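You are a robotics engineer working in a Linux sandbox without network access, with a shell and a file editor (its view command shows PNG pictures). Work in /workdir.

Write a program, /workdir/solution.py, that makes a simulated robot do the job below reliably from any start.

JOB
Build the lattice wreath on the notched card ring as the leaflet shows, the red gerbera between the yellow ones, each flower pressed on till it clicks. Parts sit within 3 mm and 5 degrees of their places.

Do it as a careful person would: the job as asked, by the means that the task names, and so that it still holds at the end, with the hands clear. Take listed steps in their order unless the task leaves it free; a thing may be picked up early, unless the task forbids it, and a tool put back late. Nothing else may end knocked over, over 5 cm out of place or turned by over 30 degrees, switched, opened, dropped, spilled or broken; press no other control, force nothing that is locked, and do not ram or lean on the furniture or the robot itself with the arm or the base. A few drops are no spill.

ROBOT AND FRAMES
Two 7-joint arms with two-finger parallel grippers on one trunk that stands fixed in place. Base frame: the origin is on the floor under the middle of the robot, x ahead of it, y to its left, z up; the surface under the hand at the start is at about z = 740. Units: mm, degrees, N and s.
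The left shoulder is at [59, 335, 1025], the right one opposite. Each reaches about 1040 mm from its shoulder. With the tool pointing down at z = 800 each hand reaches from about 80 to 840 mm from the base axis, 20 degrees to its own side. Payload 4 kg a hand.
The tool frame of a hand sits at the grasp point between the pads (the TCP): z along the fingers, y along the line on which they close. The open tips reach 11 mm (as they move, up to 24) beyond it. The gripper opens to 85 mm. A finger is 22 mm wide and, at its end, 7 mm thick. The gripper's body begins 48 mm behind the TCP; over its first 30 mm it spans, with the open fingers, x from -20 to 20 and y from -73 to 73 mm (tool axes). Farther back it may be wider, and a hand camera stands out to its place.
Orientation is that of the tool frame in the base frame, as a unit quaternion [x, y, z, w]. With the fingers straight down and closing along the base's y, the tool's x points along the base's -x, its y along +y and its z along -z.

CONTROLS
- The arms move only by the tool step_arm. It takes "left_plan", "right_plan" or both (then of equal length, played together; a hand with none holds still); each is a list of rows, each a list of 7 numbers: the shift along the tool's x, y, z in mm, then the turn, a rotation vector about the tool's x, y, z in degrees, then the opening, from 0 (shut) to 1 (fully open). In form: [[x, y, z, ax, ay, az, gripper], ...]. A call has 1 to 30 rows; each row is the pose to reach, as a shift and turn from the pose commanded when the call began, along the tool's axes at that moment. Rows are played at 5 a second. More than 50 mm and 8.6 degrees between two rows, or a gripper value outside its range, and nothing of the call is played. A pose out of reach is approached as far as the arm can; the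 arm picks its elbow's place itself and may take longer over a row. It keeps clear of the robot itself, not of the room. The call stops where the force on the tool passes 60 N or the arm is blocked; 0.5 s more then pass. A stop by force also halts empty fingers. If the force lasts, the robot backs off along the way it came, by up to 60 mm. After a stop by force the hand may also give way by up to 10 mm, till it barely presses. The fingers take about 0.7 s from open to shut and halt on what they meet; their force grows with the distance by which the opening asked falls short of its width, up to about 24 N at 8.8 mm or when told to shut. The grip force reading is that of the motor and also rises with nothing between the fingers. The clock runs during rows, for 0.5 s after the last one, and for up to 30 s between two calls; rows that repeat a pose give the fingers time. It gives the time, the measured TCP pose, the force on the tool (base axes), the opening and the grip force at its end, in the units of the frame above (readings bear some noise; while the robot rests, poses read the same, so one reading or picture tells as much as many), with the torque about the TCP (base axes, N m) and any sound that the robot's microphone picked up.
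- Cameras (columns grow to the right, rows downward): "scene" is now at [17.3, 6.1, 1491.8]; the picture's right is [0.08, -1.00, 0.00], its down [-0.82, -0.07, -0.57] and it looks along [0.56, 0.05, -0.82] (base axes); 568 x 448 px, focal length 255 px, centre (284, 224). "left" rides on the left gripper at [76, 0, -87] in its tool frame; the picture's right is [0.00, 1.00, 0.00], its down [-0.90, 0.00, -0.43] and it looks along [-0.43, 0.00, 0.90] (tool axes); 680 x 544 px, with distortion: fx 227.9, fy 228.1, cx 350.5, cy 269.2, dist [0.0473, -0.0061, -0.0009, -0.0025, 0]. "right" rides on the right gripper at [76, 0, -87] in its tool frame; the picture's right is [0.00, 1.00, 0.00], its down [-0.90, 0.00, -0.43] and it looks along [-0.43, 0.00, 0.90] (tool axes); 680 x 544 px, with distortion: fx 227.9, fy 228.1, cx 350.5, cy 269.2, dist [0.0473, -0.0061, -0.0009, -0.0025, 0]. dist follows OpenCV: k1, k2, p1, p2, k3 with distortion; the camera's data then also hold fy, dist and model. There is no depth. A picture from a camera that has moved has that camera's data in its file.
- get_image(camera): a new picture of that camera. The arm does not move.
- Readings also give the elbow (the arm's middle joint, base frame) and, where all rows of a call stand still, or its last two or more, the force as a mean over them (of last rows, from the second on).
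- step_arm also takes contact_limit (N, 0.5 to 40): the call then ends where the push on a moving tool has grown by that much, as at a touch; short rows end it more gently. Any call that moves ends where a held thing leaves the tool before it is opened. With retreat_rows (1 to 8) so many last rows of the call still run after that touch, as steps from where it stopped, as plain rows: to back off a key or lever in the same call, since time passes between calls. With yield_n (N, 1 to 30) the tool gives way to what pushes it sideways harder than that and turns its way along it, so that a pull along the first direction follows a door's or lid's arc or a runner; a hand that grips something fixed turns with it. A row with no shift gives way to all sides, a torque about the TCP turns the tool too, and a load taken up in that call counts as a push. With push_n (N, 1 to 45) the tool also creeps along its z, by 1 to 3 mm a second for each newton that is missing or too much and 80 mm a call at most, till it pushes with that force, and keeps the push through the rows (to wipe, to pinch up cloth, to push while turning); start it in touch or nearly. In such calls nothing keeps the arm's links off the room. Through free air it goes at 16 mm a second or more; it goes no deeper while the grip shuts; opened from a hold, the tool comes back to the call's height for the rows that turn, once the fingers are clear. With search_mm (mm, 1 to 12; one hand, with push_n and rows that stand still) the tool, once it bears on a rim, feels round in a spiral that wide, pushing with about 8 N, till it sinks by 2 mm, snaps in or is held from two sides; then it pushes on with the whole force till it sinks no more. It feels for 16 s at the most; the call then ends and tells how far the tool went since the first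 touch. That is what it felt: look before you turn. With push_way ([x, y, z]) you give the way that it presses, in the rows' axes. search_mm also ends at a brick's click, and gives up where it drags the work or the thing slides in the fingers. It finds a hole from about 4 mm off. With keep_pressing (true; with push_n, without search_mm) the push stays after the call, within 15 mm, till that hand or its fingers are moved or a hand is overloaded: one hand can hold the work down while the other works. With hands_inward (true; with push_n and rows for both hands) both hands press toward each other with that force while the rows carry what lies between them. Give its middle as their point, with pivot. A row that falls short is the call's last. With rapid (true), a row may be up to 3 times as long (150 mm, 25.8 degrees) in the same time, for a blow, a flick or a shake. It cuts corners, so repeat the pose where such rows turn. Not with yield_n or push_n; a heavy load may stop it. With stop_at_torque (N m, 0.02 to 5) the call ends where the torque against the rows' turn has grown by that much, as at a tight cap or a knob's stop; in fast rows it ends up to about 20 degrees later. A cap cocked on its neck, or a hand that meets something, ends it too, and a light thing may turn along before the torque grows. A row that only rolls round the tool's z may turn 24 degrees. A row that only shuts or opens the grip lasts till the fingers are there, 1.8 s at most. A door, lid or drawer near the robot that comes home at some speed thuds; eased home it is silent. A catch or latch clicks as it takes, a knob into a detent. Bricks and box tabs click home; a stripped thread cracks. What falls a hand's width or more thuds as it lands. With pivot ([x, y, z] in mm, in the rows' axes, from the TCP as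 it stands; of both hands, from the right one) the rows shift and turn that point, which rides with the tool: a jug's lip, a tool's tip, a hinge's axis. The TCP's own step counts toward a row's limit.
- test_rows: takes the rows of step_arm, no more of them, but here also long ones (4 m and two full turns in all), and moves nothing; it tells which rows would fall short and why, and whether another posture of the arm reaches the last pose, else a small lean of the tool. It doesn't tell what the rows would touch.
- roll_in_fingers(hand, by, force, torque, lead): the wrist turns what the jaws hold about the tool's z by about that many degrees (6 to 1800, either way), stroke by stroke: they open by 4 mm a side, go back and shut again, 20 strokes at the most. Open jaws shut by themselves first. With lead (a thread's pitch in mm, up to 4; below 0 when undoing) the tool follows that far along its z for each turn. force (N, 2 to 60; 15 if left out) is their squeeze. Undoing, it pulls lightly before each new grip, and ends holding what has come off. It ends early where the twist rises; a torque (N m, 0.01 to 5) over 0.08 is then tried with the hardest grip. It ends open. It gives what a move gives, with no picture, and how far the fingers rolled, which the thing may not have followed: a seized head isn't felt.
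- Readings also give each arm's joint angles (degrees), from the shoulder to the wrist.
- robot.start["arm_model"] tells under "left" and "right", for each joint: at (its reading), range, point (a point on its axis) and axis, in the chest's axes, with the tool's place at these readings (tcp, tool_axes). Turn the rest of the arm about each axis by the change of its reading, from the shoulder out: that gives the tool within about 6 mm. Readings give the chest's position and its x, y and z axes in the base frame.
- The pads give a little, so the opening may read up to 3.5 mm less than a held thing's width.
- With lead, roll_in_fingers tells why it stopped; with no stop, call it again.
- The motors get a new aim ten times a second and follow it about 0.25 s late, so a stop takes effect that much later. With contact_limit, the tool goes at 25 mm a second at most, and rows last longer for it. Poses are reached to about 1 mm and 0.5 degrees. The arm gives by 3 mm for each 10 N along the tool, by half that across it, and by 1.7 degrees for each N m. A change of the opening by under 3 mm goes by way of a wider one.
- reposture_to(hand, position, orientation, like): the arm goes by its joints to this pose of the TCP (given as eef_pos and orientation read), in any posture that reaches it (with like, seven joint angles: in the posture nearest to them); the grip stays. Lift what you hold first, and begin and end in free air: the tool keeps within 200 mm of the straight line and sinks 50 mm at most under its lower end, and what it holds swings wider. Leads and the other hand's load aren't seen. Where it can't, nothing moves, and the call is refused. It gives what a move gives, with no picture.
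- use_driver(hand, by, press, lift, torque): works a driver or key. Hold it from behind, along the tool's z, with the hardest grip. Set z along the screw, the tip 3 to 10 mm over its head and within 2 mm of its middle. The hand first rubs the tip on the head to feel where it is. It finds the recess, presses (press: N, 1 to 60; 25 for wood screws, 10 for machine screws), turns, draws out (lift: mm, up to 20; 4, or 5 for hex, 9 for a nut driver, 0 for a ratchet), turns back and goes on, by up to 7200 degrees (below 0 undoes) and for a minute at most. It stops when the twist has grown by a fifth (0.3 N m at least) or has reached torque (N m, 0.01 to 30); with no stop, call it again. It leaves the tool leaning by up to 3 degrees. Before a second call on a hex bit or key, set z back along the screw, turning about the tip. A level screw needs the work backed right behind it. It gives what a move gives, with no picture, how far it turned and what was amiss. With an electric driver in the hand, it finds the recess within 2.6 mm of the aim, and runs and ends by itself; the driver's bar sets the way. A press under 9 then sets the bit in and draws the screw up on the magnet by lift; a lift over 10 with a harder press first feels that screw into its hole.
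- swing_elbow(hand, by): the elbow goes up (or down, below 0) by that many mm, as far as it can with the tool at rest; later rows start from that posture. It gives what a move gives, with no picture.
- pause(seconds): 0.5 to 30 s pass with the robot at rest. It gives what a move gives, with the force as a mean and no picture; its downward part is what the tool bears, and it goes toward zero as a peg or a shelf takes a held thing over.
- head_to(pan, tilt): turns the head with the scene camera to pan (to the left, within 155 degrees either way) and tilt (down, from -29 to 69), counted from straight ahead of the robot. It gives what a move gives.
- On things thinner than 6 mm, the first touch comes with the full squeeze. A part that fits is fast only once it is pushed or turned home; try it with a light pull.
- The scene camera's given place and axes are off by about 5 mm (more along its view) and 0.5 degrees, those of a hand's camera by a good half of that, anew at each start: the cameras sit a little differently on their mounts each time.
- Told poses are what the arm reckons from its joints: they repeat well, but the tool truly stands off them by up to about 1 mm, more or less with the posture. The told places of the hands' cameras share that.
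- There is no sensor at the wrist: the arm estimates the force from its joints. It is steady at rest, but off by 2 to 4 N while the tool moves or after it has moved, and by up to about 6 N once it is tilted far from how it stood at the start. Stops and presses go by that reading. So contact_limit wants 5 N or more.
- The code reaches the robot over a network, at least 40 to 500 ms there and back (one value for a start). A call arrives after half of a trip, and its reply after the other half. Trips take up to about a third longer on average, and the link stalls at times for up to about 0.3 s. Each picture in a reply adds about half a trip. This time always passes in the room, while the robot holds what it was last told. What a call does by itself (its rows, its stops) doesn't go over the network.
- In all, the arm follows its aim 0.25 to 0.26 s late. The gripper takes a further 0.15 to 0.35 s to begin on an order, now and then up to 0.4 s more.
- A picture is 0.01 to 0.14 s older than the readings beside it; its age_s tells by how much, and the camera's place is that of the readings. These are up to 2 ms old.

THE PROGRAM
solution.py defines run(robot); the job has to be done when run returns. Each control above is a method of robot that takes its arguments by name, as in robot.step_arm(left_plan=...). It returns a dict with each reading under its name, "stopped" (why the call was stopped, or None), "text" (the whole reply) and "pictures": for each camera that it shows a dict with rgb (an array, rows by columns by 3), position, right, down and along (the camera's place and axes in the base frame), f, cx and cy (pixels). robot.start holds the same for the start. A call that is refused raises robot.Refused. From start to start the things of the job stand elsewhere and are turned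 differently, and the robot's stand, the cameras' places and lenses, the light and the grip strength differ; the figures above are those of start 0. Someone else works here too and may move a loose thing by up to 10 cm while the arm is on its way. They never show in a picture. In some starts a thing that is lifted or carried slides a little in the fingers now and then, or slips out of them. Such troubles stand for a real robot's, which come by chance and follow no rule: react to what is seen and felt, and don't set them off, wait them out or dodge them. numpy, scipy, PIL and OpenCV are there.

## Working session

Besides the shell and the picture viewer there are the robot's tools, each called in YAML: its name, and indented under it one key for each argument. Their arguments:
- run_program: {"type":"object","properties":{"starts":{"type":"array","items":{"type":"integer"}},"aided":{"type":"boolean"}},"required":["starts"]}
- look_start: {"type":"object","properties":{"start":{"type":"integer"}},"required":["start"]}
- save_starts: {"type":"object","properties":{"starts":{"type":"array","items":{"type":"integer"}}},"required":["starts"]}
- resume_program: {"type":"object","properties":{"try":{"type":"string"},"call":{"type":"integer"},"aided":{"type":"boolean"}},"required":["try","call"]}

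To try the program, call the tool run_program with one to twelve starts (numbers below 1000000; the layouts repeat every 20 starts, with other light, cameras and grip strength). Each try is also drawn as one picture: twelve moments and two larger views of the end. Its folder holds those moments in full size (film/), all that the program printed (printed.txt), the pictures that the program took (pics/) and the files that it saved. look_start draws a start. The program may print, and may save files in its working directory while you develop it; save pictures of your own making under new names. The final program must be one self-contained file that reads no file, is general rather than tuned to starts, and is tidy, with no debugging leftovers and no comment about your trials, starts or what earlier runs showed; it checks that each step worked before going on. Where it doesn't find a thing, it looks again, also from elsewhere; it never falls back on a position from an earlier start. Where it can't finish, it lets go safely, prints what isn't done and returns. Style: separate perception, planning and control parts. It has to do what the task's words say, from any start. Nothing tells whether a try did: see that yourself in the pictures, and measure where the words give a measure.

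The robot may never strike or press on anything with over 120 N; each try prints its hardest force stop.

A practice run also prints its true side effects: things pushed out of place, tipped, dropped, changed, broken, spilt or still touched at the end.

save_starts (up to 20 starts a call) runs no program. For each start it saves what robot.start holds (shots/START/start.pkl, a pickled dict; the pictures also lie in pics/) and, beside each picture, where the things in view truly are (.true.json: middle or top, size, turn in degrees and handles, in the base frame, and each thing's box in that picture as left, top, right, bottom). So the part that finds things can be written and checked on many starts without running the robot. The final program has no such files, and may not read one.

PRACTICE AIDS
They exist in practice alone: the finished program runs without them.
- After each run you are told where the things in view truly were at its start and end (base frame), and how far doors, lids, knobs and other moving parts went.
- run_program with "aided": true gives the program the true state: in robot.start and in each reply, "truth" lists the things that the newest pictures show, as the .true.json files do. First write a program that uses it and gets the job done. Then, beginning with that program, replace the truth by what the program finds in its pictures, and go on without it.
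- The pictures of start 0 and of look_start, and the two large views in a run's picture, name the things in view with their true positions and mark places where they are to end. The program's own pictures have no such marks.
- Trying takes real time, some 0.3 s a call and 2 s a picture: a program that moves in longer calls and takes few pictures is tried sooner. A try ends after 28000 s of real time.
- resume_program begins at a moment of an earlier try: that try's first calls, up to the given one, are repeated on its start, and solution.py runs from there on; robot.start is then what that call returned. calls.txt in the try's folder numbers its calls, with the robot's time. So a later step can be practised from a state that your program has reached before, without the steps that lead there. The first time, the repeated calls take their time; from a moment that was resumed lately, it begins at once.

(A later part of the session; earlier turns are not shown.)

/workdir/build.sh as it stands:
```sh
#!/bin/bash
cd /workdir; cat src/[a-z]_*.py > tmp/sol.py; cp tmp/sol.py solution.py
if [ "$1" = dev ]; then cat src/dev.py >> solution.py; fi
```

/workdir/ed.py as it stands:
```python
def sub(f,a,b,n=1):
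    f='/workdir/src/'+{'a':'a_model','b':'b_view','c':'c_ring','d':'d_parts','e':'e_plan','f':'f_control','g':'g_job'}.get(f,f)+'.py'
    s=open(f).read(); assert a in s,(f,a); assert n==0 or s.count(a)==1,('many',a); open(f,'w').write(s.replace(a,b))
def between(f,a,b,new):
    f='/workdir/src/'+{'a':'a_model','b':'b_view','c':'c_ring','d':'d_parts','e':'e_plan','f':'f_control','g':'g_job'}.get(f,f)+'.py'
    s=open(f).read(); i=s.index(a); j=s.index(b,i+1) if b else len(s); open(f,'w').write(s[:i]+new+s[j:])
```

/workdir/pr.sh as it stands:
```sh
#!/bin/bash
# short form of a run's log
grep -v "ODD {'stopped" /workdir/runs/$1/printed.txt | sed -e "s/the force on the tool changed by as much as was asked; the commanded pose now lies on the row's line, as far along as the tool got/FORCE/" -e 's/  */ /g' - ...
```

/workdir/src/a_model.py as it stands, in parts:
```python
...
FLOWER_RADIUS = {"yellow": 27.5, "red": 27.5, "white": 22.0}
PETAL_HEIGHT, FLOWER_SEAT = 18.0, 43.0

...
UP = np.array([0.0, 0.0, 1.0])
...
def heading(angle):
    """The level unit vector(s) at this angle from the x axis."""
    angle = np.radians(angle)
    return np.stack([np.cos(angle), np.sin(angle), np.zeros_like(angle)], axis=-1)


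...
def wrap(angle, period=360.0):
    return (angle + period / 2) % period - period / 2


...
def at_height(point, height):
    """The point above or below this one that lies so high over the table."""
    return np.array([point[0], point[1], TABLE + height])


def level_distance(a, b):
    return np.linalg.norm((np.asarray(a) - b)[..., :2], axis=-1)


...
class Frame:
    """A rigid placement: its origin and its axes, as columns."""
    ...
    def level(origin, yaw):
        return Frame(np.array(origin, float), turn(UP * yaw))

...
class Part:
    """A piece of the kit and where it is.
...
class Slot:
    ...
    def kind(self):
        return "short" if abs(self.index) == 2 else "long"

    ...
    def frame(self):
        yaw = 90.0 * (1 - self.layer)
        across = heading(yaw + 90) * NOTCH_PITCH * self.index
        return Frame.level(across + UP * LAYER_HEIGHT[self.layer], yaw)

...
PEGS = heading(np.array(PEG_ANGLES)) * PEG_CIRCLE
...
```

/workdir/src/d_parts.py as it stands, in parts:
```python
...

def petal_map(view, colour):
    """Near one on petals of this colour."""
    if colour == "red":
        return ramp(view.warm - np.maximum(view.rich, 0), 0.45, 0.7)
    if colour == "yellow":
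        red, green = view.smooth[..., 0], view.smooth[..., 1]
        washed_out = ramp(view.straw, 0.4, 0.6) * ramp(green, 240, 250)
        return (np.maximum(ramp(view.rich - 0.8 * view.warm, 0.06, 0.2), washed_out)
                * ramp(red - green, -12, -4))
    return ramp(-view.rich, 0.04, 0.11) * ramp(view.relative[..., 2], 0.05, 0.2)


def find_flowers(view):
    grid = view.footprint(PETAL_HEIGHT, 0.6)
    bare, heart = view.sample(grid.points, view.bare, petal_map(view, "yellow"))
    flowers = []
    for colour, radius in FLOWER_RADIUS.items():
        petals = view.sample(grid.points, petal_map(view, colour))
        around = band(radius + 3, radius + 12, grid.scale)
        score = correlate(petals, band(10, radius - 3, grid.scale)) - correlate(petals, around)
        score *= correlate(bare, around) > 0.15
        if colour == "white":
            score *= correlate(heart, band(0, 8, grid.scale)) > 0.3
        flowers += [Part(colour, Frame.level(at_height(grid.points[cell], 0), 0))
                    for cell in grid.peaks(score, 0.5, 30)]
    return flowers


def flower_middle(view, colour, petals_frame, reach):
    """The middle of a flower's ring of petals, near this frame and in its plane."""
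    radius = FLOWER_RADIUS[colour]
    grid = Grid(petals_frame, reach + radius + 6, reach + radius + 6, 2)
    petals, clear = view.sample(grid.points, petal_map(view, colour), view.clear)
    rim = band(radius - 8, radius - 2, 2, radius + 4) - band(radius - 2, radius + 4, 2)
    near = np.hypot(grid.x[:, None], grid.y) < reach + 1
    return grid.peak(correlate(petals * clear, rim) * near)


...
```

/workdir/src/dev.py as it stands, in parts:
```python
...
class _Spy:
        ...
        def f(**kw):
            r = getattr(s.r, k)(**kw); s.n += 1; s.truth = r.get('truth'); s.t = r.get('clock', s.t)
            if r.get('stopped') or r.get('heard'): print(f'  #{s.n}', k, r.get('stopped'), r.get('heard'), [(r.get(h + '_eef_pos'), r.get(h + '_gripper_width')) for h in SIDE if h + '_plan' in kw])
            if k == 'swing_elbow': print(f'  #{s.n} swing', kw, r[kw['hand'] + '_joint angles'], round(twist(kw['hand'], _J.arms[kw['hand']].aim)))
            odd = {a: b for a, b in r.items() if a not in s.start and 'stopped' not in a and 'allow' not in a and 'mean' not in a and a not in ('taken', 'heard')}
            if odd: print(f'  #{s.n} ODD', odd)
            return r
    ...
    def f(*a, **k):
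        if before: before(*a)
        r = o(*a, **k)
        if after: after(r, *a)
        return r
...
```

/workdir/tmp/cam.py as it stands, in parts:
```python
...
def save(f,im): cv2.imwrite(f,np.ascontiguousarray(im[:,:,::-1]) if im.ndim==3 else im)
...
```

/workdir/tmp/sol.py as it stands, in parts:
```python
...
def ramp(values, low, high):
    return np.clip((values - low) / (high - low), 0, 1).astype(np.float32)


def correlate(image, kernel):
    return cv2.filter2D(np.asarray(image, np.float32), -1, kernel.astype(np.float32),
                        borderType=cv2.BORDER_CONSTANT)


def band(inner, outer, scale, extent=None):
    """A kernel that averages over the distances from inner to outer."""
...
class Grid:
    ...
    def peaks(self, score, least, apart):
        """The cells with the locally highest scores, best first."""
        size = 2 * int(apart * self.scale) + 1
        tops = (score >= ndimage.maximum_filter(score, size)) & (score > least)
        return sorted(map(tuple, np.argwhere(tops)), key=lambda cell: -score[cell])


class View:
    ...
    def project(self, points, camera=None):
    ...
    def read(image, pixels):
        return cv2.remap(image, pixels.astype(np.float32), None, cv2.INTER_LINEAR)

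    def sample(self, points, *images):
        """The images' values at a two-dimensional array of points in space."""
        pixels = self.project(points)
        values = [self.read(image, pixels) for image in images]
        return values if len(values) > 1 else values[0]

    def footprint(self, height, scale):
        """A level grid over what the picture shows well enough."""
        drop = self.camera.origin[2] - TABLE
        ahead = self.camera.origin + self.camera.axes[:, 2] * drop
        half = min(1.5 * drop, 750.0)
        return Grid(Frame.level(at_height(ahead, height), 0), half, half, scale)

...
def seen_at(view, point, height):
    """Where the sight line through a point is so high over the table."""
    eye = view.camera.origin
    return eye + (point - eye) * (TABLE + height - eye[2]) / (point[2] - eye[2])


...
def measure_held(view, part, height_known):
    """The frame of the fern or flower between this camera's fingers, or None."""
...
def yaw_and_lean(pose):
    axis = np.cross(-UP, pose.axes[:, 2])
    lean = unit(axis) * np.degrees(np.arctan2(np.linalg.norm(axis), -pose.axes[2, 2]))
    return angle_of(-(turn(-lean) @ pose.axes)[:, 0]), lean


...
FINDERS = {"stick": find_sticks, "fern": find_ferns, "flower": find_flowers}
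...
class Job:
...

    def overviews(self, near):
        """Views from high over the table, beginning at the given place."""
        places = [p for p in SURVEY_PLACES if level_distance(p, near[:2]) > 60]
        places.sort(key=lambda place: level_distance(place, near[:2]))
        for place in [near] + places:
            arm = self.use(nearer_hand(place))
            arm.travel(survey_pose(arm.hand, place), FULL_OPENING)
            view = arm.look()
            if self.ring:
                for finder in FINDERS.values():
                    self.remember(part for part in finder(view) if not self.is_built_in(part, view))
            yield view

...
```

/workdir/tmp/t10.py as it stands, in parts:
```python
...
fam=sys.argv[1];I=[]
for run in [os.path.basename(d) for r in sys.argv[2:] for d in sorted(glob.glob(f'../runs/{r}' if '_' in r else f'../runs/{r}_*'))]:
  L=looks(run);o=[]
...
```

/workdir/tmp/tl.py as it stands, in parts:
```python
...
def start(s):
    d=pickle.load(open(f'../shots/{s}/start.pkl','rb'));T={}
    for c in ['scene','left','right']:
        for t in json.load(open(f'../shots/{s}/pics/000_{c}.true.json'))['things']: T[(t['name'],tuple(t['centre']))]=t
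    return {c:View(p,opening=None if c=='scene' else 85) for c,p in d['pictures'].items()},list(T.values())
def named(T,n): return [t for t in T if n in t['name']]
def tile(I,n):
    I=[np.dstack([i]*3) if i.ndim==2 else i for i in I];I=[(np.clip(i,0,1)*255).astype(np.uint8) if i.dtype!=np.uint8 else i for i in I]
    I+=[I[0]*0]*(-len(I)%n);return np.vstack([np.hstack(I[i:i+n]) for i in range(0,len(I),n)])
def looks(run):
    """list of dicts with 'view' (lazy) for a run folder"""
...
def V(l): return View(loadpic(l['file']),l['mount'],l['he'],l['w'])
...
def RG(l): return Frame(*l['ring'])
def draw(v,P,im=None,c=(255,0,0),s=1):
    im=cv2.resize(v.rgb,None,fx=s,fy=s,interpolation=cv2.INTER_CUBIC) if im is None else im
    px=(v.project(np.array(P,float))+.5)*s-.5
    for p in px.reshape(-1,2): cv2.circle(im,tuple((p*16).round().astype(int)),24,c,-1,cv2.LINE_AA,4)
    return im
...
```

View /workdir/tmp/o.png

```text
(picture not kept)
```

```bash
cd /workdir; ./pr.sh 010_start2 | grep -v swing | awk '/done the plait/{f=1} f' | cut -c1-200 | sed -e 's/off aim \[[^]]*\]//' | head -48
```

```text
#236 t=352.1 done the plait; ring [494.56 97.93] -0.68 true-est [0.44 1.07 0. ] yaw -91.0 tilt 0
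 #242 seen left fern [743.13 -97.42 740. ] yaw -160.2 tilt 1.5 L 0.0 true-est [ 1.51 0.08 -1.72] yaw -160.0 tilt 0
Trouble with a fern: the fingers closed to 0 mm, not 16
 #255 seen left fern [732.33 -17.56 740. ] yaw 109.8 tilt 0.0 L 0.0 true-est [ 1.38 -0.2 -0.5 ] yaw 110.0 tilt 0
 #260 picked fern in hand [ 1.34 0.01 26.08] w 16.0  yaw 109.0 tilt 0.2 tw 317 q7 -123.8 true-est [ 0.88 -0.66 0.2 ] yaw 109.0 tilt 0
 #264 lower fern in hand [ 1.19 0.05 25.98] w 16.0  yaw -106.3 tilt 0.3 tw 104 q7 43.1 true-est [ 0.83 -0.83 -0.66] yaw -107.0 tilt 0
 #265 release fern in hand [ 1.19 0.05 25.98] w 16.0  yaw -106.3 tilt 0.3 tw 104 q7 40.7 true-est [ 0.83 -1.13 -0.56] yaw -107.0 tilt 0
#269 t=416.9 done a fern; ring [493.74 98.11] 0.08 true-est [ 1.26 -0.11 0. ] yaw -90.0 tilt 0
 #273 seen left fern [ 750.18 -115.81 740.01] yaw -174.3 tilt 3.0 L 0.0 true-est [ 1.79 -0.57 -2.94] yaw -173.0 tilt 0
 #278 picked fern in hand [11.49 -3.48 23.15] w 16.0  yaw -177.1 tilt 3.1 tw 39 q7 119.1 true-est [11.6 0.97 -3.09] yaw -173.0 tilt 0
 #282 lower fern in hand [ 7.86 -0.29 20.72] w 16.0  yaw 16.5 tilt 0.2 tw 212 q7 -16.2 true-est [-7.42 -3.08 -7.02] yaw 16.0 tilt 3
 #283 stopped in row 3 (left hand): FORCE None [([440.0, 213.4, 817.6], 16.0)]
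 #286 lower fern in hand [ 8.35 -4.02 24.64] w 16.0  yaw 16.0 tilt 0.2 tw 210 q7 -14.9 true-est [-4.98 -8.48 8.39] yaw 12.0 tilt 12
 #287 stopped in row 4 (left hand): FORCE None [([442.9, 210.9, 817.0], 16.0)]
 #290 lower fern in hand [ 8.97 -3.96 23.58] w 16.0  yaw 16.5 tilt 0.3 tw 209 q7 -14.7 true-est [-6.46 -9.68 8.67] yaw 11.0 tilt 12
 #291 stopped in row 4 (left hand): FORCE None [([442.8, 210.4, 817.0], 16.0)]
 #294 lower fern in hand [ 7.46 -4.14 25.93] w 16.0  yaw 16.3 tilt 0.3 tw 209 q7 -14.8 true-est [-3.94 -9.08 9.34] yaw 11.0 tilt 13
 #295 stopped in row 5 (left hand): FORCE None [([441.8, 210.2, 815.6], 16.0)]
Trouble with a fern: it doesn't go onto its peg
 #298 lower fern in hand [ 5.48 -4.14 22.55] w 16.0  yaw -169.0 tilt 3.5 tw 39 q7 119.9 true-est [6.41 8.17 6.48] yaw -174.0 tilt 16
 #299 stopped in row 6 (left hand): FORCE None [([738.4, -116.8, 767.0], 16.0)]
 #299 release fern in hand [ 5.48 -4.14 22.55] w 16.0  yaw -169.0 tilt 3.5 tw 39 q7 118.3 true-est [6.2 8.19 6.41] yaw -174.0 tilt 15
 #309 seen left fern [ 748.44 -116.92 740. ] yaw -176.0 tilt 1.5 L 0.0 true-est [ 1.81 0.16 -1.72] yaw -175.0 tilt 0
 #314 picked fern in hand [ 2.49 -0.03 28.2 ] w 16.0  yaw -175.8 tilt 1.8 tw 38 q7 123.0 true-est [ 0.81 0.37 -1.07] yaw -176.0 tilt 0
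 #318 lower fern in hand [ 2.38 -0.07 28.13] w 16.0  yaw 16.2 tilt 0.3 tw 213 q7 -13.8 true-est [ 0.69 -0.72 -2.42] yaw 16.0 tilt 1
 #319 release fern in hand [ 2.38 -0.07 28.13] w 16.0  yaw 16.2 tilt 0.3 tw 213 q7 -13.1 true-est [ 0.49 -0.62 -1.72] yaw 16.0 tilt 0
#323 t=508.3 done a fern; ring [494.21 97.49] 0.13 true-est [0.79 0.51 0. ] yaw -90.0 tilt 0
 #328 seen right fern [ 798.86 -261.81 740. ] yaw 174.2 tilt 1.5 L 0.0 true-est [0.51 1.14 0.72] yaw 175.0 tilt 0
 #334 seen right fern [ 798.78 -261.89 740. ] yaw 174.2 tilt 1.5 L 0.0 true-est [0.59 1.22 0.72] yaw 175.0 tilt 0
Trouble with a fern: it doesn't show between the fingers
 #339 lower fern in hand [-0.17 -0. 25.7 ] w 16.0  yaw 174.3 tilt 1.8 tw 191 q7 -13.2 true-est [0.29 0.75 0.88] yaw 174.0 tilt 0
 #340 release fern in hand [-0.17 -0. 25.7 ] w 16.0  yaw 174.3 tilt 1.7 tw 191 q7 -13.4 true-est [0.54 1.34 1.59] yaw 174.0 tilt 0
 #348 seen right fern [ 798.7 -261.84 740. ] yaw 174.0 tilt 1.5 L 0.0 true-est [0.65 0.97 0.72] yaw 174.0 tilt 0
 #354 seen right fern [ 798.52 -262.66 740. ] yaw 173.2 tilt 1.5 L 0.0 true-est [0.76 1.19 0.72] yaw 174.0 tilt 0
Trouble with a fern: it doesn't show between the fingers
 #359 lower fern in hand [ 0.03 -0. 25.92] w 16.0  yaw 173.3 tilt 1.7 tw 192 q7 -14.0 true-est [1.13 0.9 1.29] yaw 173.0 tilt 0
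 #360 release fern in hand [ 0.03 -0. 25.92] w 16.0  yaw 173.3 tilt 1.7 tw 192 q7 -14.1 true-est [0.73 0.3 2.09] yaw 173.0 tilt 0
 #376 seen left fern [695.12 173.01 740. ] yaw 100.2 tilt 1.5 L 0.0 true-est [ 2.13 0.36 -1.72] yaw 100.0 tilt 0
 #381 picked fern in hand [-0.43 -0.21 26.09] w 16.0  yaw 99.0 tilt 1.5 tw 295 q7 -97.9 true-est [ 0.99 0.36 -0.51] yaw 99.0 tilt 0
 #384 lower fern in hand [-0.42 -0.19 26.1 ] w 16.0  yaw 91.8 tilt 0.4 tw 298 q7 -98.7 true-est [ 0.18 0.32 -0.63] yaw 92.0 tilt 1
 #385 release fern in hand [-0.42 -0.19 26.1 ] w 16.0  yaw 91.8 tilt 0.4 tw 298 q7 -98.1 true-est [-0.22 0.12 -1.03] yaw 92.0 tilt 1
#389 t=616.1 done a fern; ring [493.17 96.63] 0.14 true-est [1.83 1.37 0. ] yaw -90.0 tilt 0
Trouble with a fern: it isn't where it was seen
Trouble with a fern: it isn't where it was seen
Trouble with a fern: it isn't where it was seen
 #413 seen right fern [ 798.63 -263.13 740. ] yaw 172.8 tilt 1.5 L 0.0 true-est [0.6 0.25 0.72] yaw 173.0 tilt 0
 #419 seen right fern [ 798.33 -263.41 740. ] yaw 172.8 tilt 1.5 L 0.0 true-est [0.9 0.53 0.72] yaw 173.0 tilt 0
Trouble with a fern: it doesn't show between the fingers
```

```bash
cd /workdir/tmp; cat > t11.py <<'E'
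from tl import *
I=[]
for a in sys.argv[1:]:
    run,n=a.split(':');l=looks(run)[int(n)];v=V(l);k=l['held'][0];p=v.tool@Frame(*l['held'][1]);f=measure_held(v,Part(k,p),True);h=9 if k=='fern' else 18
    im=draw(v,[p(UP*h)],None,(0,0,255),4)
    if f: im=draw(v,f(UP*h+heading(np.arange(0,360,45.))*FLOWER_RADIUS.get(k,8)),im,(255,0,0),4)
    e=cv2.Canny(cv2.resize((v.clear*255).astype(np.uint8),None,fx=4,fy=4),50,100)>0;im[e]=(0,255,255)
    x,y=v.project(v.tool([0,0,17]))*4;im=cv2.getRectSubPix(im,(320,360) if k=='fern' else (480,480),(x,y));cv2.putText(im,a[9:],(2,14),0,.5,(255,0,0),1);I.append(im);print(a,yaw_and_lean(v.tool),l['mount'])
save('o.png',tile(I,min(6,len(I))))
E
python3 t11.py 010_start2:277 010_start2:280 010_start2:313 010_start2:259 010_start14:338 010_start8:321
```

```text
010_start2:277 (5.942501065098889, array([  2.91, -27.22,   0.  ])) [ 2.53  2.3  -5.76 -0.26 -0.22  0.09]Traceback (most recent call last):
  File "/workdir/tmp/t11.py", line 4, in <module>
    run,n=a.split(':');l=looks(run)[int(n)];v=V(l);k=l['held'][0];p=v.tool@Frame(*l['held'][1]);f=measure_held(v,Part(k,p),True);h=9 if k=='fern' else 18
                         ~~~~~~~~~~^^^^^^^^
KeyError: 280
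```

View /workdir/tmp/o.png

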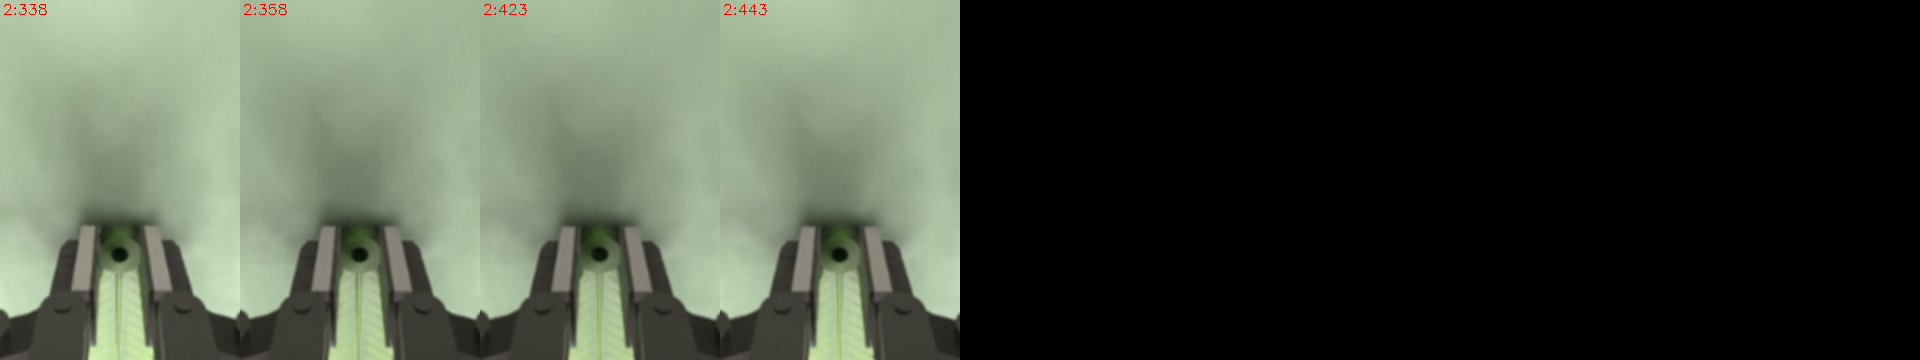

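```bash
cd /workdir/tmp; python3 t11.py 010_start2:277 010_start2:281 010_start2:313 010_start2:259 010_start14:338 010_start8:321
```

```text
010_start2:277 (5.942501065098889, array([  2.91, -27.22,   0.  ])) [ 2.53  2.3  -5.76 -0.26 -0.22  0.09]
010_start2:281 (-160.97287639721273, array([-9.75, 28.79,  0.  ])) [ 2.53  2.3  -5.76 -0.26 -0.22  0.09]
010_start2:313 (4.132104345432349, array([  1.92, -26.08,   0.  ])) [ 2.53  2.3  -5.76 -0.26 -0.22  0.09]
010_start2:259 (-70.16405280874513, array([-11.4 ,  -4.18,   0.  ])) [ 2.53  2.3  -5.76 -0.26 -0.22  0.09]
010_start14:338 (108.7402146567589, array([ 0.04,  0.03, -0.  ])) [-2.64 -1.42  5.   -0.01 -0.05 -0.12]
010_start8:321 (21.217470601631163, array([-0.02, -0.1 ,  0.  ])) [-1.21 -0.48  4.19 -0.19 -0.12 -0.01]
```

View /workdir/tmp/o.png

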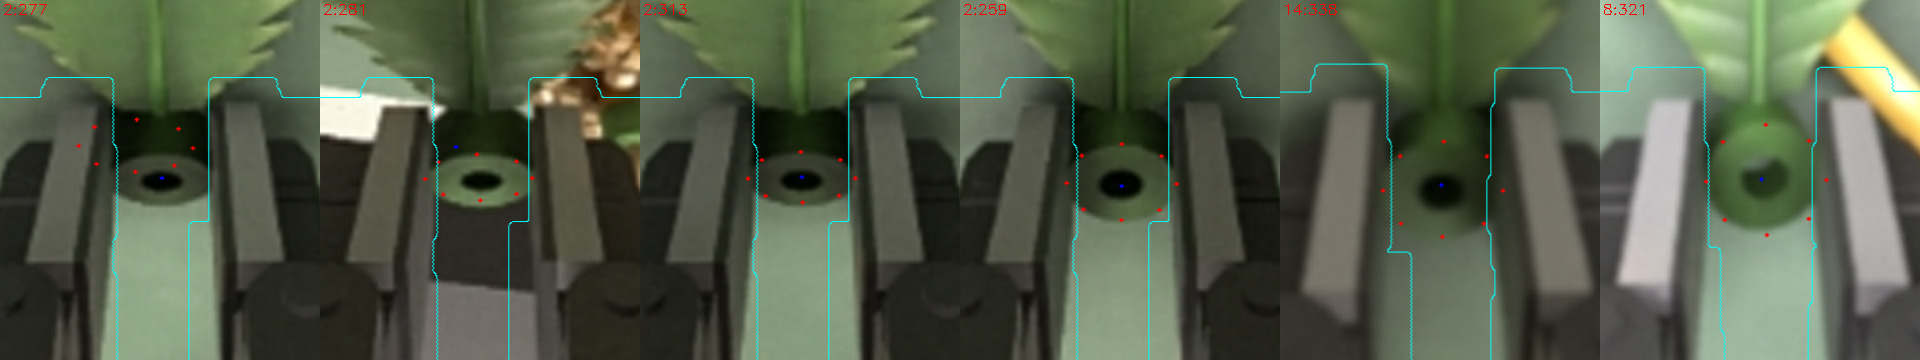

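```bash
cd /workdir/tmp; python3 - <<'E'
from tl import *
for s in range(20):
    V_,T=start(s);r=named(T,'ring')[0]['centre']
    o=[t for t in T if not any(k in t['name'] for k in ('stick','fern','plait','ring','gerbera','dais'))]
    print(s,r[:2],o[:2],'max x',max(t['centre'][0] for t in T)-r[0])
I=[]
for s in (14,12,2,5):
    V_,T=start(s);I.append(cv2.resize(V_['scene'].rgb[60:300,120:460],None,fx=2.5,fy=2.5,interpolation=cv2.INTER_CUBIC))
save('o.png',tile(I,2))
E
ls ../runs/010_start14; sed -n '408,414p' ../runs/010_start14/calls.txt | cut -c1-250
```

```text
0 [397.0, 50.0] [] max x 272.0
1 [447.0, -18.0] [] max x 273.0
2 [497.0, 100.0] [] max x 318.0
3 [486.0, -2.0] [] max x 255.0
4 [379.0, -57.0] [] max x 270.0
5 [434.0, 18.0] [] max x 301.0
6 [397.0, 0.0] [] max x 300.0
7 [397.0, -50.0] [] max x 290.0
8 [427.0, 84.0] [] max x 252.0
9 [383.0, 35.0] [] max x 271.0
10 [442.0, 7.0] [] max x 255.0
11 [397.0, 0.0] [] max x 280.0
12 [537.0, 44.0] [] max x 240.0
13 [485.0, 142.0] [] max x 267.0
14 [382.0, 146.0] [] max x 285.0
15 [497.0, 50.0] [] max x 237.0
16 [447.0, 50.0] [] max x 281.0
17 [497.0, 50.0] [] max x 240.0
18 [497.0, 0.0] [] max x 278.0
19 [447.0, -50.0] [] max x 280.0
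calls.txt
film
film.png
log.pkl
pics
printed.txt
solution.py
408 648.7 s get_image
409 650.0 s step_arm
410 650.1 s get_image
411 651.8 s step_arm
412 653.6 s step_arm
413 658.9 s step_arm
414 660.7 s step_arm
```

View /workdir/tmp/o.png

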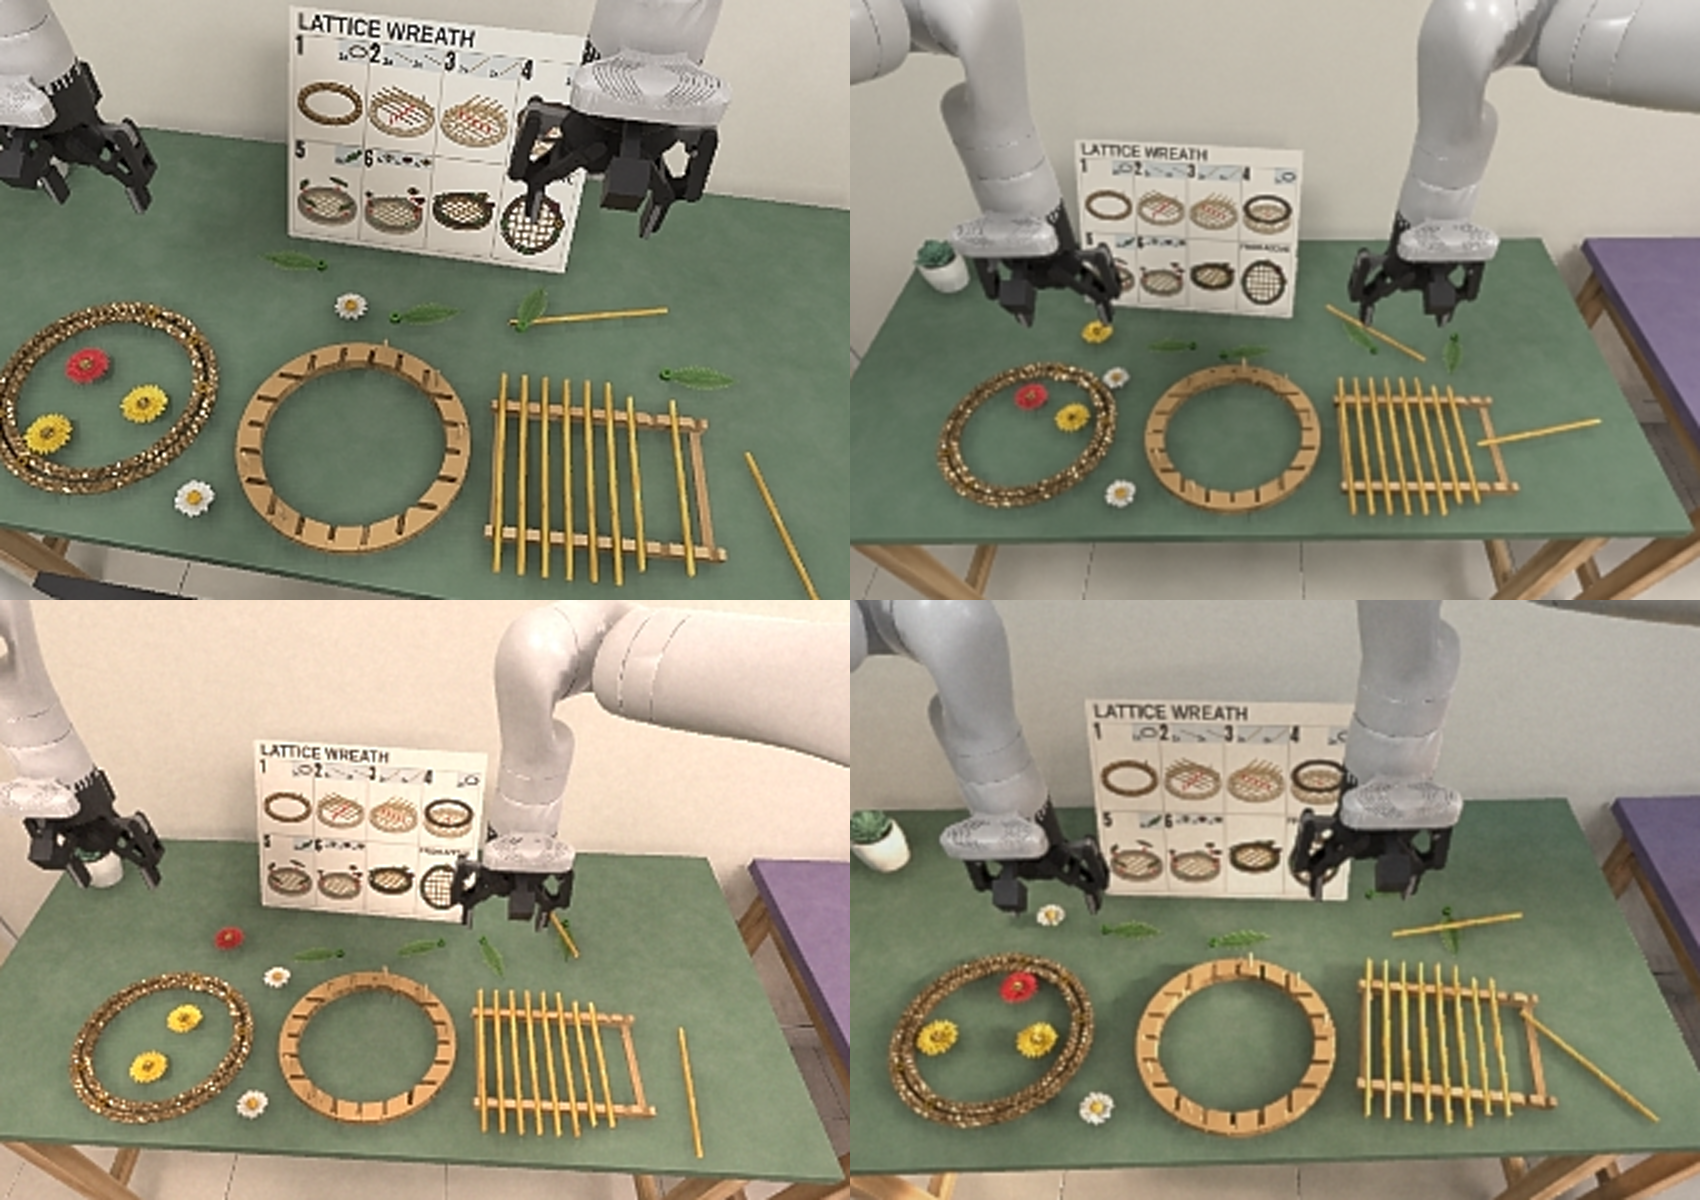

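```bash
cd /workdir/tmp; python3 - <<'E'
from tl import *
def ray(v,px):
    d=v.camera.axes@np.r_[(np.array(px)-v.middle)/v.focal,1];return d
for s,(ox,oy),c in ((14,(0,0),[(289,237),(565,272),(290,7)]),(12,(850,0),[(1083,300),(1293,317),(1075,141),(1302,151)]),(2,(0,600),[(262,906),(470,921),(254,740),(486,754)]),(5,(850,600),[(1108,893),(1347,899),(1086,700)])):
    V_,T=start(s);v=V_['scene'];r=np.array(named(T,'ring')[0]['centre']);px=[((x-ox)/2.5+120-.3,(y-oy)/2.5+60-.3) for x,y in c]
    B=[seen_at(v,v.camera.origin+ray(v,p),0) for p in px[:2]];d=ray(v,px[2]);top=v.camera.origin+d*(B[0][1]-v.camera.origin[1])/d[1]
    print(s,r,B[0]-r,B[1]-r,top-B[0])
L=looks('010_start14');I=[]
for n in (408,410,558,560):
    v=V(L[n]);print(n,L[n]['aim'][0],yaw_and_lean(v.tool))
    P=[[730+h*np.tan(np.radians(a)),y,740+h] for y in (-68,320) for h in range(0,260,20) for a in (20,)]+[[730,y,740] for y in range(-68,320,20)]
    I.append(draw(v,P)[:330])
save('o.png',tile(I,2))
E
```

```text
14 [382. 146. 766.] [344.4  177.13 -26.  ] [ 342.96 -252.74  -26.  ] [165.26   0.   261.3 ]
12 [537.  44. 766.] [333.75 318.62 -26.  ] [ 284.73 -108.76  -26.  ] [209.72   0.   220.83]
2 [497. 100. 766.] [314.52 254.82 -26.  ] [ 298.12 -166.43  -26.  ] [177.88   0.   247.38]
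5 [434.  18. 766.] [308.11 223.25 -26.  ] [ 281.26 -193.53  -26.  ] [175.46   0.   243.59]
408 [639.41 208.29 824.81] (-71.74748227769796, array([-0.26,  0.17,  0.  ]))
410 [717.86 234.02 825.2 ] (-71.68535907992072, array([-0.24, -0.03,  0.  ]))
558 [ 651.22 -141.58  824.36] (-75.13558181653232, array([-0.08,  0.13,  0.  ]))
560 [ 731.29 -119.96  825.34] (-75.04708504310408, array([ 0.14, -1.05,  0.  ]))
```

View /workdir/tmp/o.png

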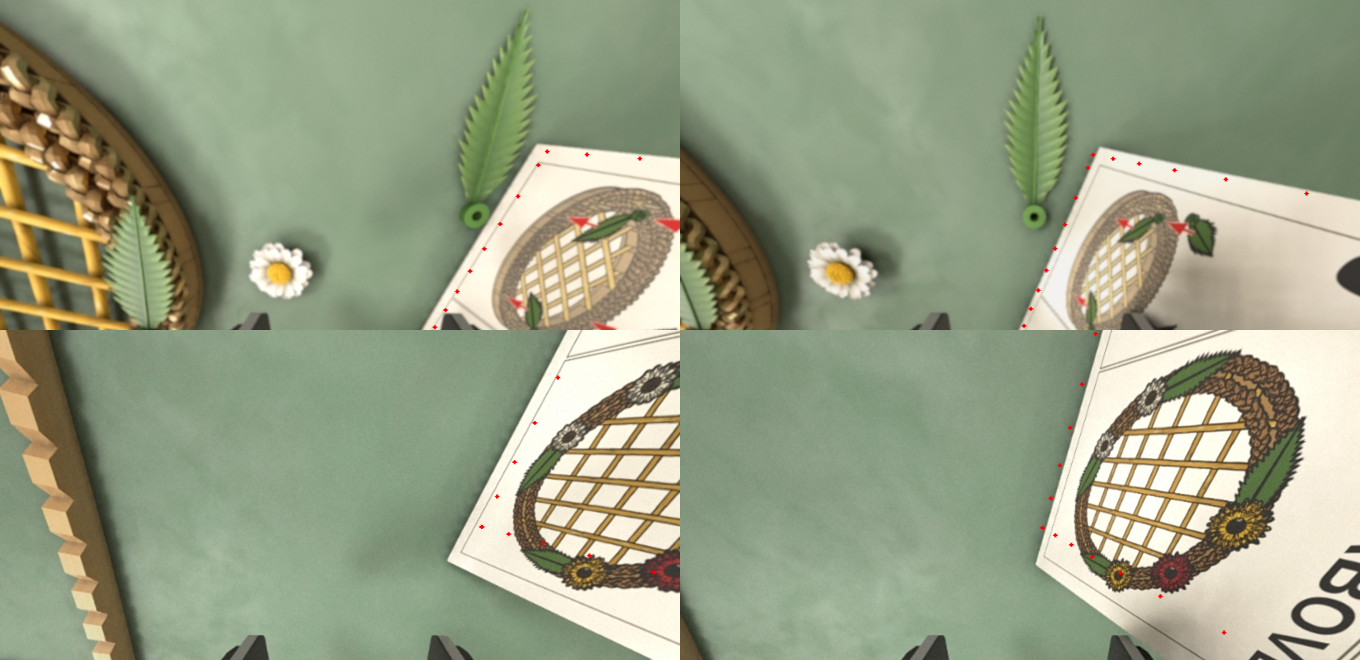

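```bash
cd /workdir; cat > sl.py <<'E'
# held-part anomalies in a run's logs
import sys,glob,re,numpy as np
arr=lambda s:np.array(s.split(),float)
for d in sorted(glob.glob(f'/workdir/runs/{sys.argv[1]}_start*')):
    p=None;out=[]
    for l in open(d+'/printed.txt'):
        m=re.match(r' *#(\d+) (picked|lower|release) (\w+) in hand \[(.*?)\] w (\S+) off aim \[.*?\] yaw (\S+) tilt (\S+) tw (\S+) q7 (\S+) ?(?:true-est \[(.*?)\] yaw (\S+) tilt (\S+))?',l)
        if 'changed by as much' in l and p is not None: out.append('F'+l.split()[0])
        if not m: continue
        h=arr(m[4]);e=arr(m[10]) if m[10] else np.zeros(3)
        if m[2]=='picked' or p is None: p=h
        if m[2]!='release' and (np.abs(h-p).max()>2 or np.abs(e[:2]).max()>2 or abs(e[2])>3 or (m[12] and abs(float(m[12])-float(m[7]))>2)): out.append(f'\n  #{m[1]} {m[2]} {m[3]} dh {(h-p).round(1)} e {e.round(1)} tilt {m[7]}/{m[12]}')
    print(d.split('/')[-1],' '.join(out))
E
python3 sl.py 010 | grep -v "#2[789].* fern" ; ./pr.sh 010_start12 | grep -A5 "#494" | cut -c1-170
```

```text
010_start0 F#409 F#425
010_start12 
  #174 picked short dh [0. 0. 0.] e [ 0.1 -0.8 -0.9] tilt 1.4/4 
  #177 lower short dh [-0.1  0.   0. ] e [ 0.1  0.3 -0.4] tilt 0.2/4 
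  #234 lower plait dh [ 0.5 -0.1  4.7] e [-0.5 -0.6 -0. ] tilt 0.3/0 
  #343 picked fern dh [0. 0. 0.] e [-1.  -9.   0.3] tilt 0.1/0 
  #344 lower fern dh [0. 0. 0.] e [ 6.6  0.4 -1.2] tilt 0.1/2 F#498 F#502 F#555
010_start14 
  #124 lower fern dh [0. 0. 0.] e [-0.1  0.9 -1. ] tilt 0.2/4 F#412 F#465 F#480 F#495 F#536
010_start2 
  #211 picked plait dh [0. 0. 0.] e [ 2.   0.1 -0.4] tilt 0.4/0 
  #339 lower fern dh [-2.7  0.  -2.5] e [0.3 0.8 0.9] tilt 1.8/0 
  #359 lower fern dh [-2.5  0.  -2.3] e [1.1 0.9 1.3] tilt 1.7/0
010_start3 
  #184 lower fern dh [0. 0. 0.] e [ 0.6 -0.2  0.1] tilt 0.1/3 F#376 F#393
010_start5 
010_start8 
  #322 picked fern dh [0. 0. 0.] e [ 0.5  0.9 -1.4] tilt 10.5/13 
  #323 lower fern dh [0. 0. 0.] e [-0.3  0.2 -1. ] tilt 0.3/9 
  #348 picked short dh [0. 0. 0.] e [-0.3 -2.6 -1.7] tilt 1.3/2 
  #351 lower short dh [-2.5  0.   0.1] e [-0.  -0.  -1.6] tilt 0.1/1
010_start9 F#334 F#364 F#379 F#396
 #494 picked white in hand [-1.85 0.18 30.48] w 43.7 off aim [ 0.08 -0.09 0.28] yaw -90.0 tilt 0.1 tw 98 q7 86.7 
 #497 lower white in hand [-2.01 0.33 30.35] w 43.7 off aim [ 0.09 -0.06 -0.21] yaw -106.3 tilt 0.2 tw 98 q7 84.3 
 #498 stopped in row 5 (left hand): FORCE None [([470.3, 152.8, 822.6], 43.7)]
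 #501 lower white in hand [-1.57 0.21 29.48] w 43.7 off aim [-0.1 0.09 -0.13] yaw -106.3 tilt 0.3 tw 98 q7 83.8 
 #502 stopped in row 6 (left hand): FORCE snap [([469.8, 153.5, 813.1], 43.7)]
 #502 release white in hand [-1.57 0.21 29.48] w 43.7 off aim [0. 0. 0.] yaw -106.3 tilt 0.5 tw 98 q7 83.9 
```

```bash
cd /workdir && python3 - <<'E'
import sys; sys.path.insert(0,'/workdir')
from ed import *
sub('a','PETAL_HEIGHT, FLOWER_SEAT = 18.0','PETAL_HEIGHT, FLOWER_SEAT = 19.2')
between('d','def petal_map(view, colour):','def flower_middle(','''def petal_map(view, colour):
    """Near one on petals of this colour."""
    if colour == "red":
        return ramp(view.warm - np.maximum(view.rich, 0), 0.45, 0.7)
    if colour == "white":
        return (ramp(view.warm - view.rich, 0.11, 0.19) * ramp(view.rich, 0.03, -0.03)
                * ramp(view.warm, 0.34, 0.27))
    red, green, blue = np.moveaxis(view.smooth, 2, 0)
    washed_out = ramp(green, 240, 250) * ramp(green - blue, 35, 55)
    return (np.maximum(ramp(view.rich - 0.8 * view.warm, 0.06, 0.2), washed_out)
            * ramp(red - green, -12, -4))


def find_flowers(view):
    grid = view.footprint(PETAL_HEIGHT, 0.6)
    bare, heart = view.sample(grid.points, view.bare, ramp(view.rich - 0.8 * view.warm, 0.06, 0.2))
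    flowers = []
    for colour, radius in FLOWER_RADIUS.items():
        petals = view.sample(grid.points, petal_map(view, colour))
        around = band(radius + 3, radius + 12, grid.scale)
        score = correlate(petals, band(10, radius - 3, grid.scale)) - correlate(petals, around)
        score *= correlate(bare, around) > 0.15
        if colour != "red":
            score *= correlate(heart, band(0, 8 if colour == "white" else 20, grid.scale)) > 0.3
        flowers += [Part(colour, Frame.level(at_height(grid.points[cell], 0), 0), score[cell])
                    for cell in grid.peaks(score, 0.4, 30)]
    return flowers


''')
E
cat ed.py | head -20; grep -n "def flower_middle" src/d_parts.py; ./build.sh dev; cd tmp; cat > t12.py <<'E'
# finders on all overviews vs truth
from tl import *
from multiprocessing import Pool
fam=sys.argv[1]
def one(run):
  L=looks(run);good=[];bad=[];miss=[];I=[];seen=[]
  allT={(t['name'],tuple(t['centre'])):t for l in L.values() for t in (l['truth'] or [])}
  allT.update({(t['name'],tuple(t['centre'])):t for t in start(int(run.split('start')[1])%20)[1]})
  for n,l in L.items():
    if l['where'][-1]!='overviews' or not l['file'] or not l['ring']: continue
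    key=(l['filled'],tuple((l['aim'][0]/40).round()))
    if key in seen: continue
    seen.append(key);v=V(l);P=FINDERS[fam](v);eye=v.camera.origin
    def crop(p):
        x,y=v.project(p);im=cv2.resize(cv2.getRectSubPix(v.rgb,(100,100),(x,y)),(160,160));cv2.putText(im,run[9:]+':'+str(n),(2,12),0,.4,(255,0,0),1);I.append(im)
    for p in P:
        d=round(float(level_distance(p.place,eye)))
        if fam=='flower':
            ok=any(p.kind in t['name'] and level_distance(seen_at(v,np.array(t['centre'])+UP*8,19),p.place)<14 for t in allT.values()) or level_distance(np.array([seen_at(v,q+UP*62,19) for q in RG(l)(PEGS)]),p.place).min()<14
            c=p.place+UP*19
        else:
            c=p.frame([46.5,0,5]);ok=any(level_distance(seen_at(v,np.array(t['centre']),5),c)<20 and abs(wrap(t['yaw']-p.frame.yaw))<20 for t in named(allT.values(),'fern'))
            if level_distance(seen_at(v,c,38),l['ring'][0])<150: continue
        (good if ok else bad).append((round(float(p.length),2),p.kind[0],d) if ok else (n,p.kind[0],round(float(p.length),2),d))
        if not ok: crop(c)
  return run,len(seen),sorted(good),bad,I
runs=[os.path.basename(d) for r in sys.argv[2:] for d in sorted(glob.glob(f'../runs/{r}' if '_' in r else f'../runs/{r}_*'))];J=[]
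with Pool(2) as P:
  for r,n,g,b,I in P.map(one,runs): print(r,n,'views; good',len(g),g[:4],'bad',len(b),b[:6]);J+=I
if J: save('o.png',tile(J[:36],12))
E
export OMP_NUM_THREADS=1; time python3 t12.py flower 010 009_start19
```

```text
def sub(f,a,b,n=1):
    f='/workdir/src/'+{'a':'a_model','b':'b_view','c':'c_ring','d':'d_parts','e':'e_plan','f':'f_control','g':'g_job'}.get(f,f)+'.py'
    s=open(f).read(); assert a in s,(f,a); assert n==0 or s.count(a)==1,('many',a); open(f,'w').write(s.replace(a,b))
def between(f,a,b,new):
    f='/workdir/src/'+{'a':'a_model','b':'b_view','c':'c_ring','d':'d_parts','e':'e_plan','f':'f_control','g':'g_job'}.get(f,f)+'.py'
    s=open(f).read(); i=s.index(a); j=s.index(b,i+1) if b else len(s); open(f,'w').write(s[:i]+new+s[j:])
296:def flower_middle(view, colour, petals_frame, reach):
010_start0 10 views; good 0 [] bad 14 [(97, 'y', 0.98, 349), (97, 'r', 0.98, 286), (97, 'w', 0.9, 255), (97, 'w', 0.9, 362), (109, 'y', 1.0, 165), (109, 'y', 0.99, 250)]
010_start12 24 views; good 5 [(0.73, 'y', 238), (0.73, 'y', 251), (0.83, 'y', 248), (0.85, 'r', 321)] bad 8 [(421, 'y', 0.99, 323), (421, 'r', 0.96, 409), (421, 'w', 0.91, 279), (421, 'w', 0.75, 261), (453, 'y', 1.0, 299), (453, 'w', 0.97, 94)]
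010_start14 24 views; good 3 [(0.56, 'y', 284), (0.68, 'w', 144), (0.73, 'w', 65)] bad 22 [(393, 'y', 0.74, 447), (393, 'w', 0.92, 203), (405, 'y', 0.98, 345), (405, 'y', 0.95, 453), (405, 'w', 0.94, 86), (405, 'w', 0.9, 409)]
010_start2 12 views; good 0 [] bad 15 [(371, 'w', 0.9, 292), (396, 'y', 1.0, 187), (396, 'y', 1.0, 232), (396, 'r', 0.99, 255), (396, 'w', 0.95, 147), (396, 'w', 0.94, 119)]
010_start3 4 views; good 0 [] bad 5 [(283, 'y', 0.99, 277), (283, 'y', 0.65, 359), (283, 'r', 0.68, 379), (283, 'w', 0.91, 259), (283, 'w', 0.73, 303)]
010_start5 10 views; good 0 [] bad 19 [(204, 'y', 0.88, 341), (204, 'r', 0.73, 366), (204, 'w', 0.88, 320), (206, 'y', 0.99, 184), (206, 'y', 0.91, 259), (206, 'r', 0.99, 128)]
010_start8 23 views; good 0 [] bad 31 [(104, 'y', 0.42, 316), (239, 'y', 0.96, 300), (239, 'w', 0.61, 356), (239, 'w', 0.41, 236), (241, 'y', 1.0, 83), (241, 'y', 0.96, 314)]
010_start9 6 views; good 0 [] bad 13 [(270, 'y', 0.97, 349), (270, 'r', 0.98, 278), (270, 'w', 0.91, 256), (270, 'w', 0.88, 363), (280, 'y', 0.72, 313), (280, 'r', 0.99, 182)]
009_start19 8 views; good 0 [] bad 14 [(244, 'y', 1.0, 167), (244, 'r', 0.98, 306), (244, 'w', 0.93, 148), (244, 'w', 0.92, 269), (264, 'w', 0.95, 72), (303, 'y', 0.76, 200)]
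real	0m33.293s
user	0m44.446s
sys	0m6.756s
```

```bash
cd /workdir/tmp; python3 - <<'E'
import re
s=open('t12.py').read()
s=s.replace("if not ok: crop(c)","if not ok and (fam=='fern' or p.length<0.76): crop(c,p.length)").replace("def crop(p):","def crop(p,q):").replace("run[9:]+':'+str(n)","run[9:]+':'+str(n)+' %.2f'%q").replace("b[:6]","b[:int(os.environ.get('N',0))]").replace("J[:36]","J[:48]")
open('t12.py','w').write(s)
E
export OMP_NUM_THREADS=1; python3 t12.py flower 010 009_start19 >/dev/null
```

```text
(no output)
```

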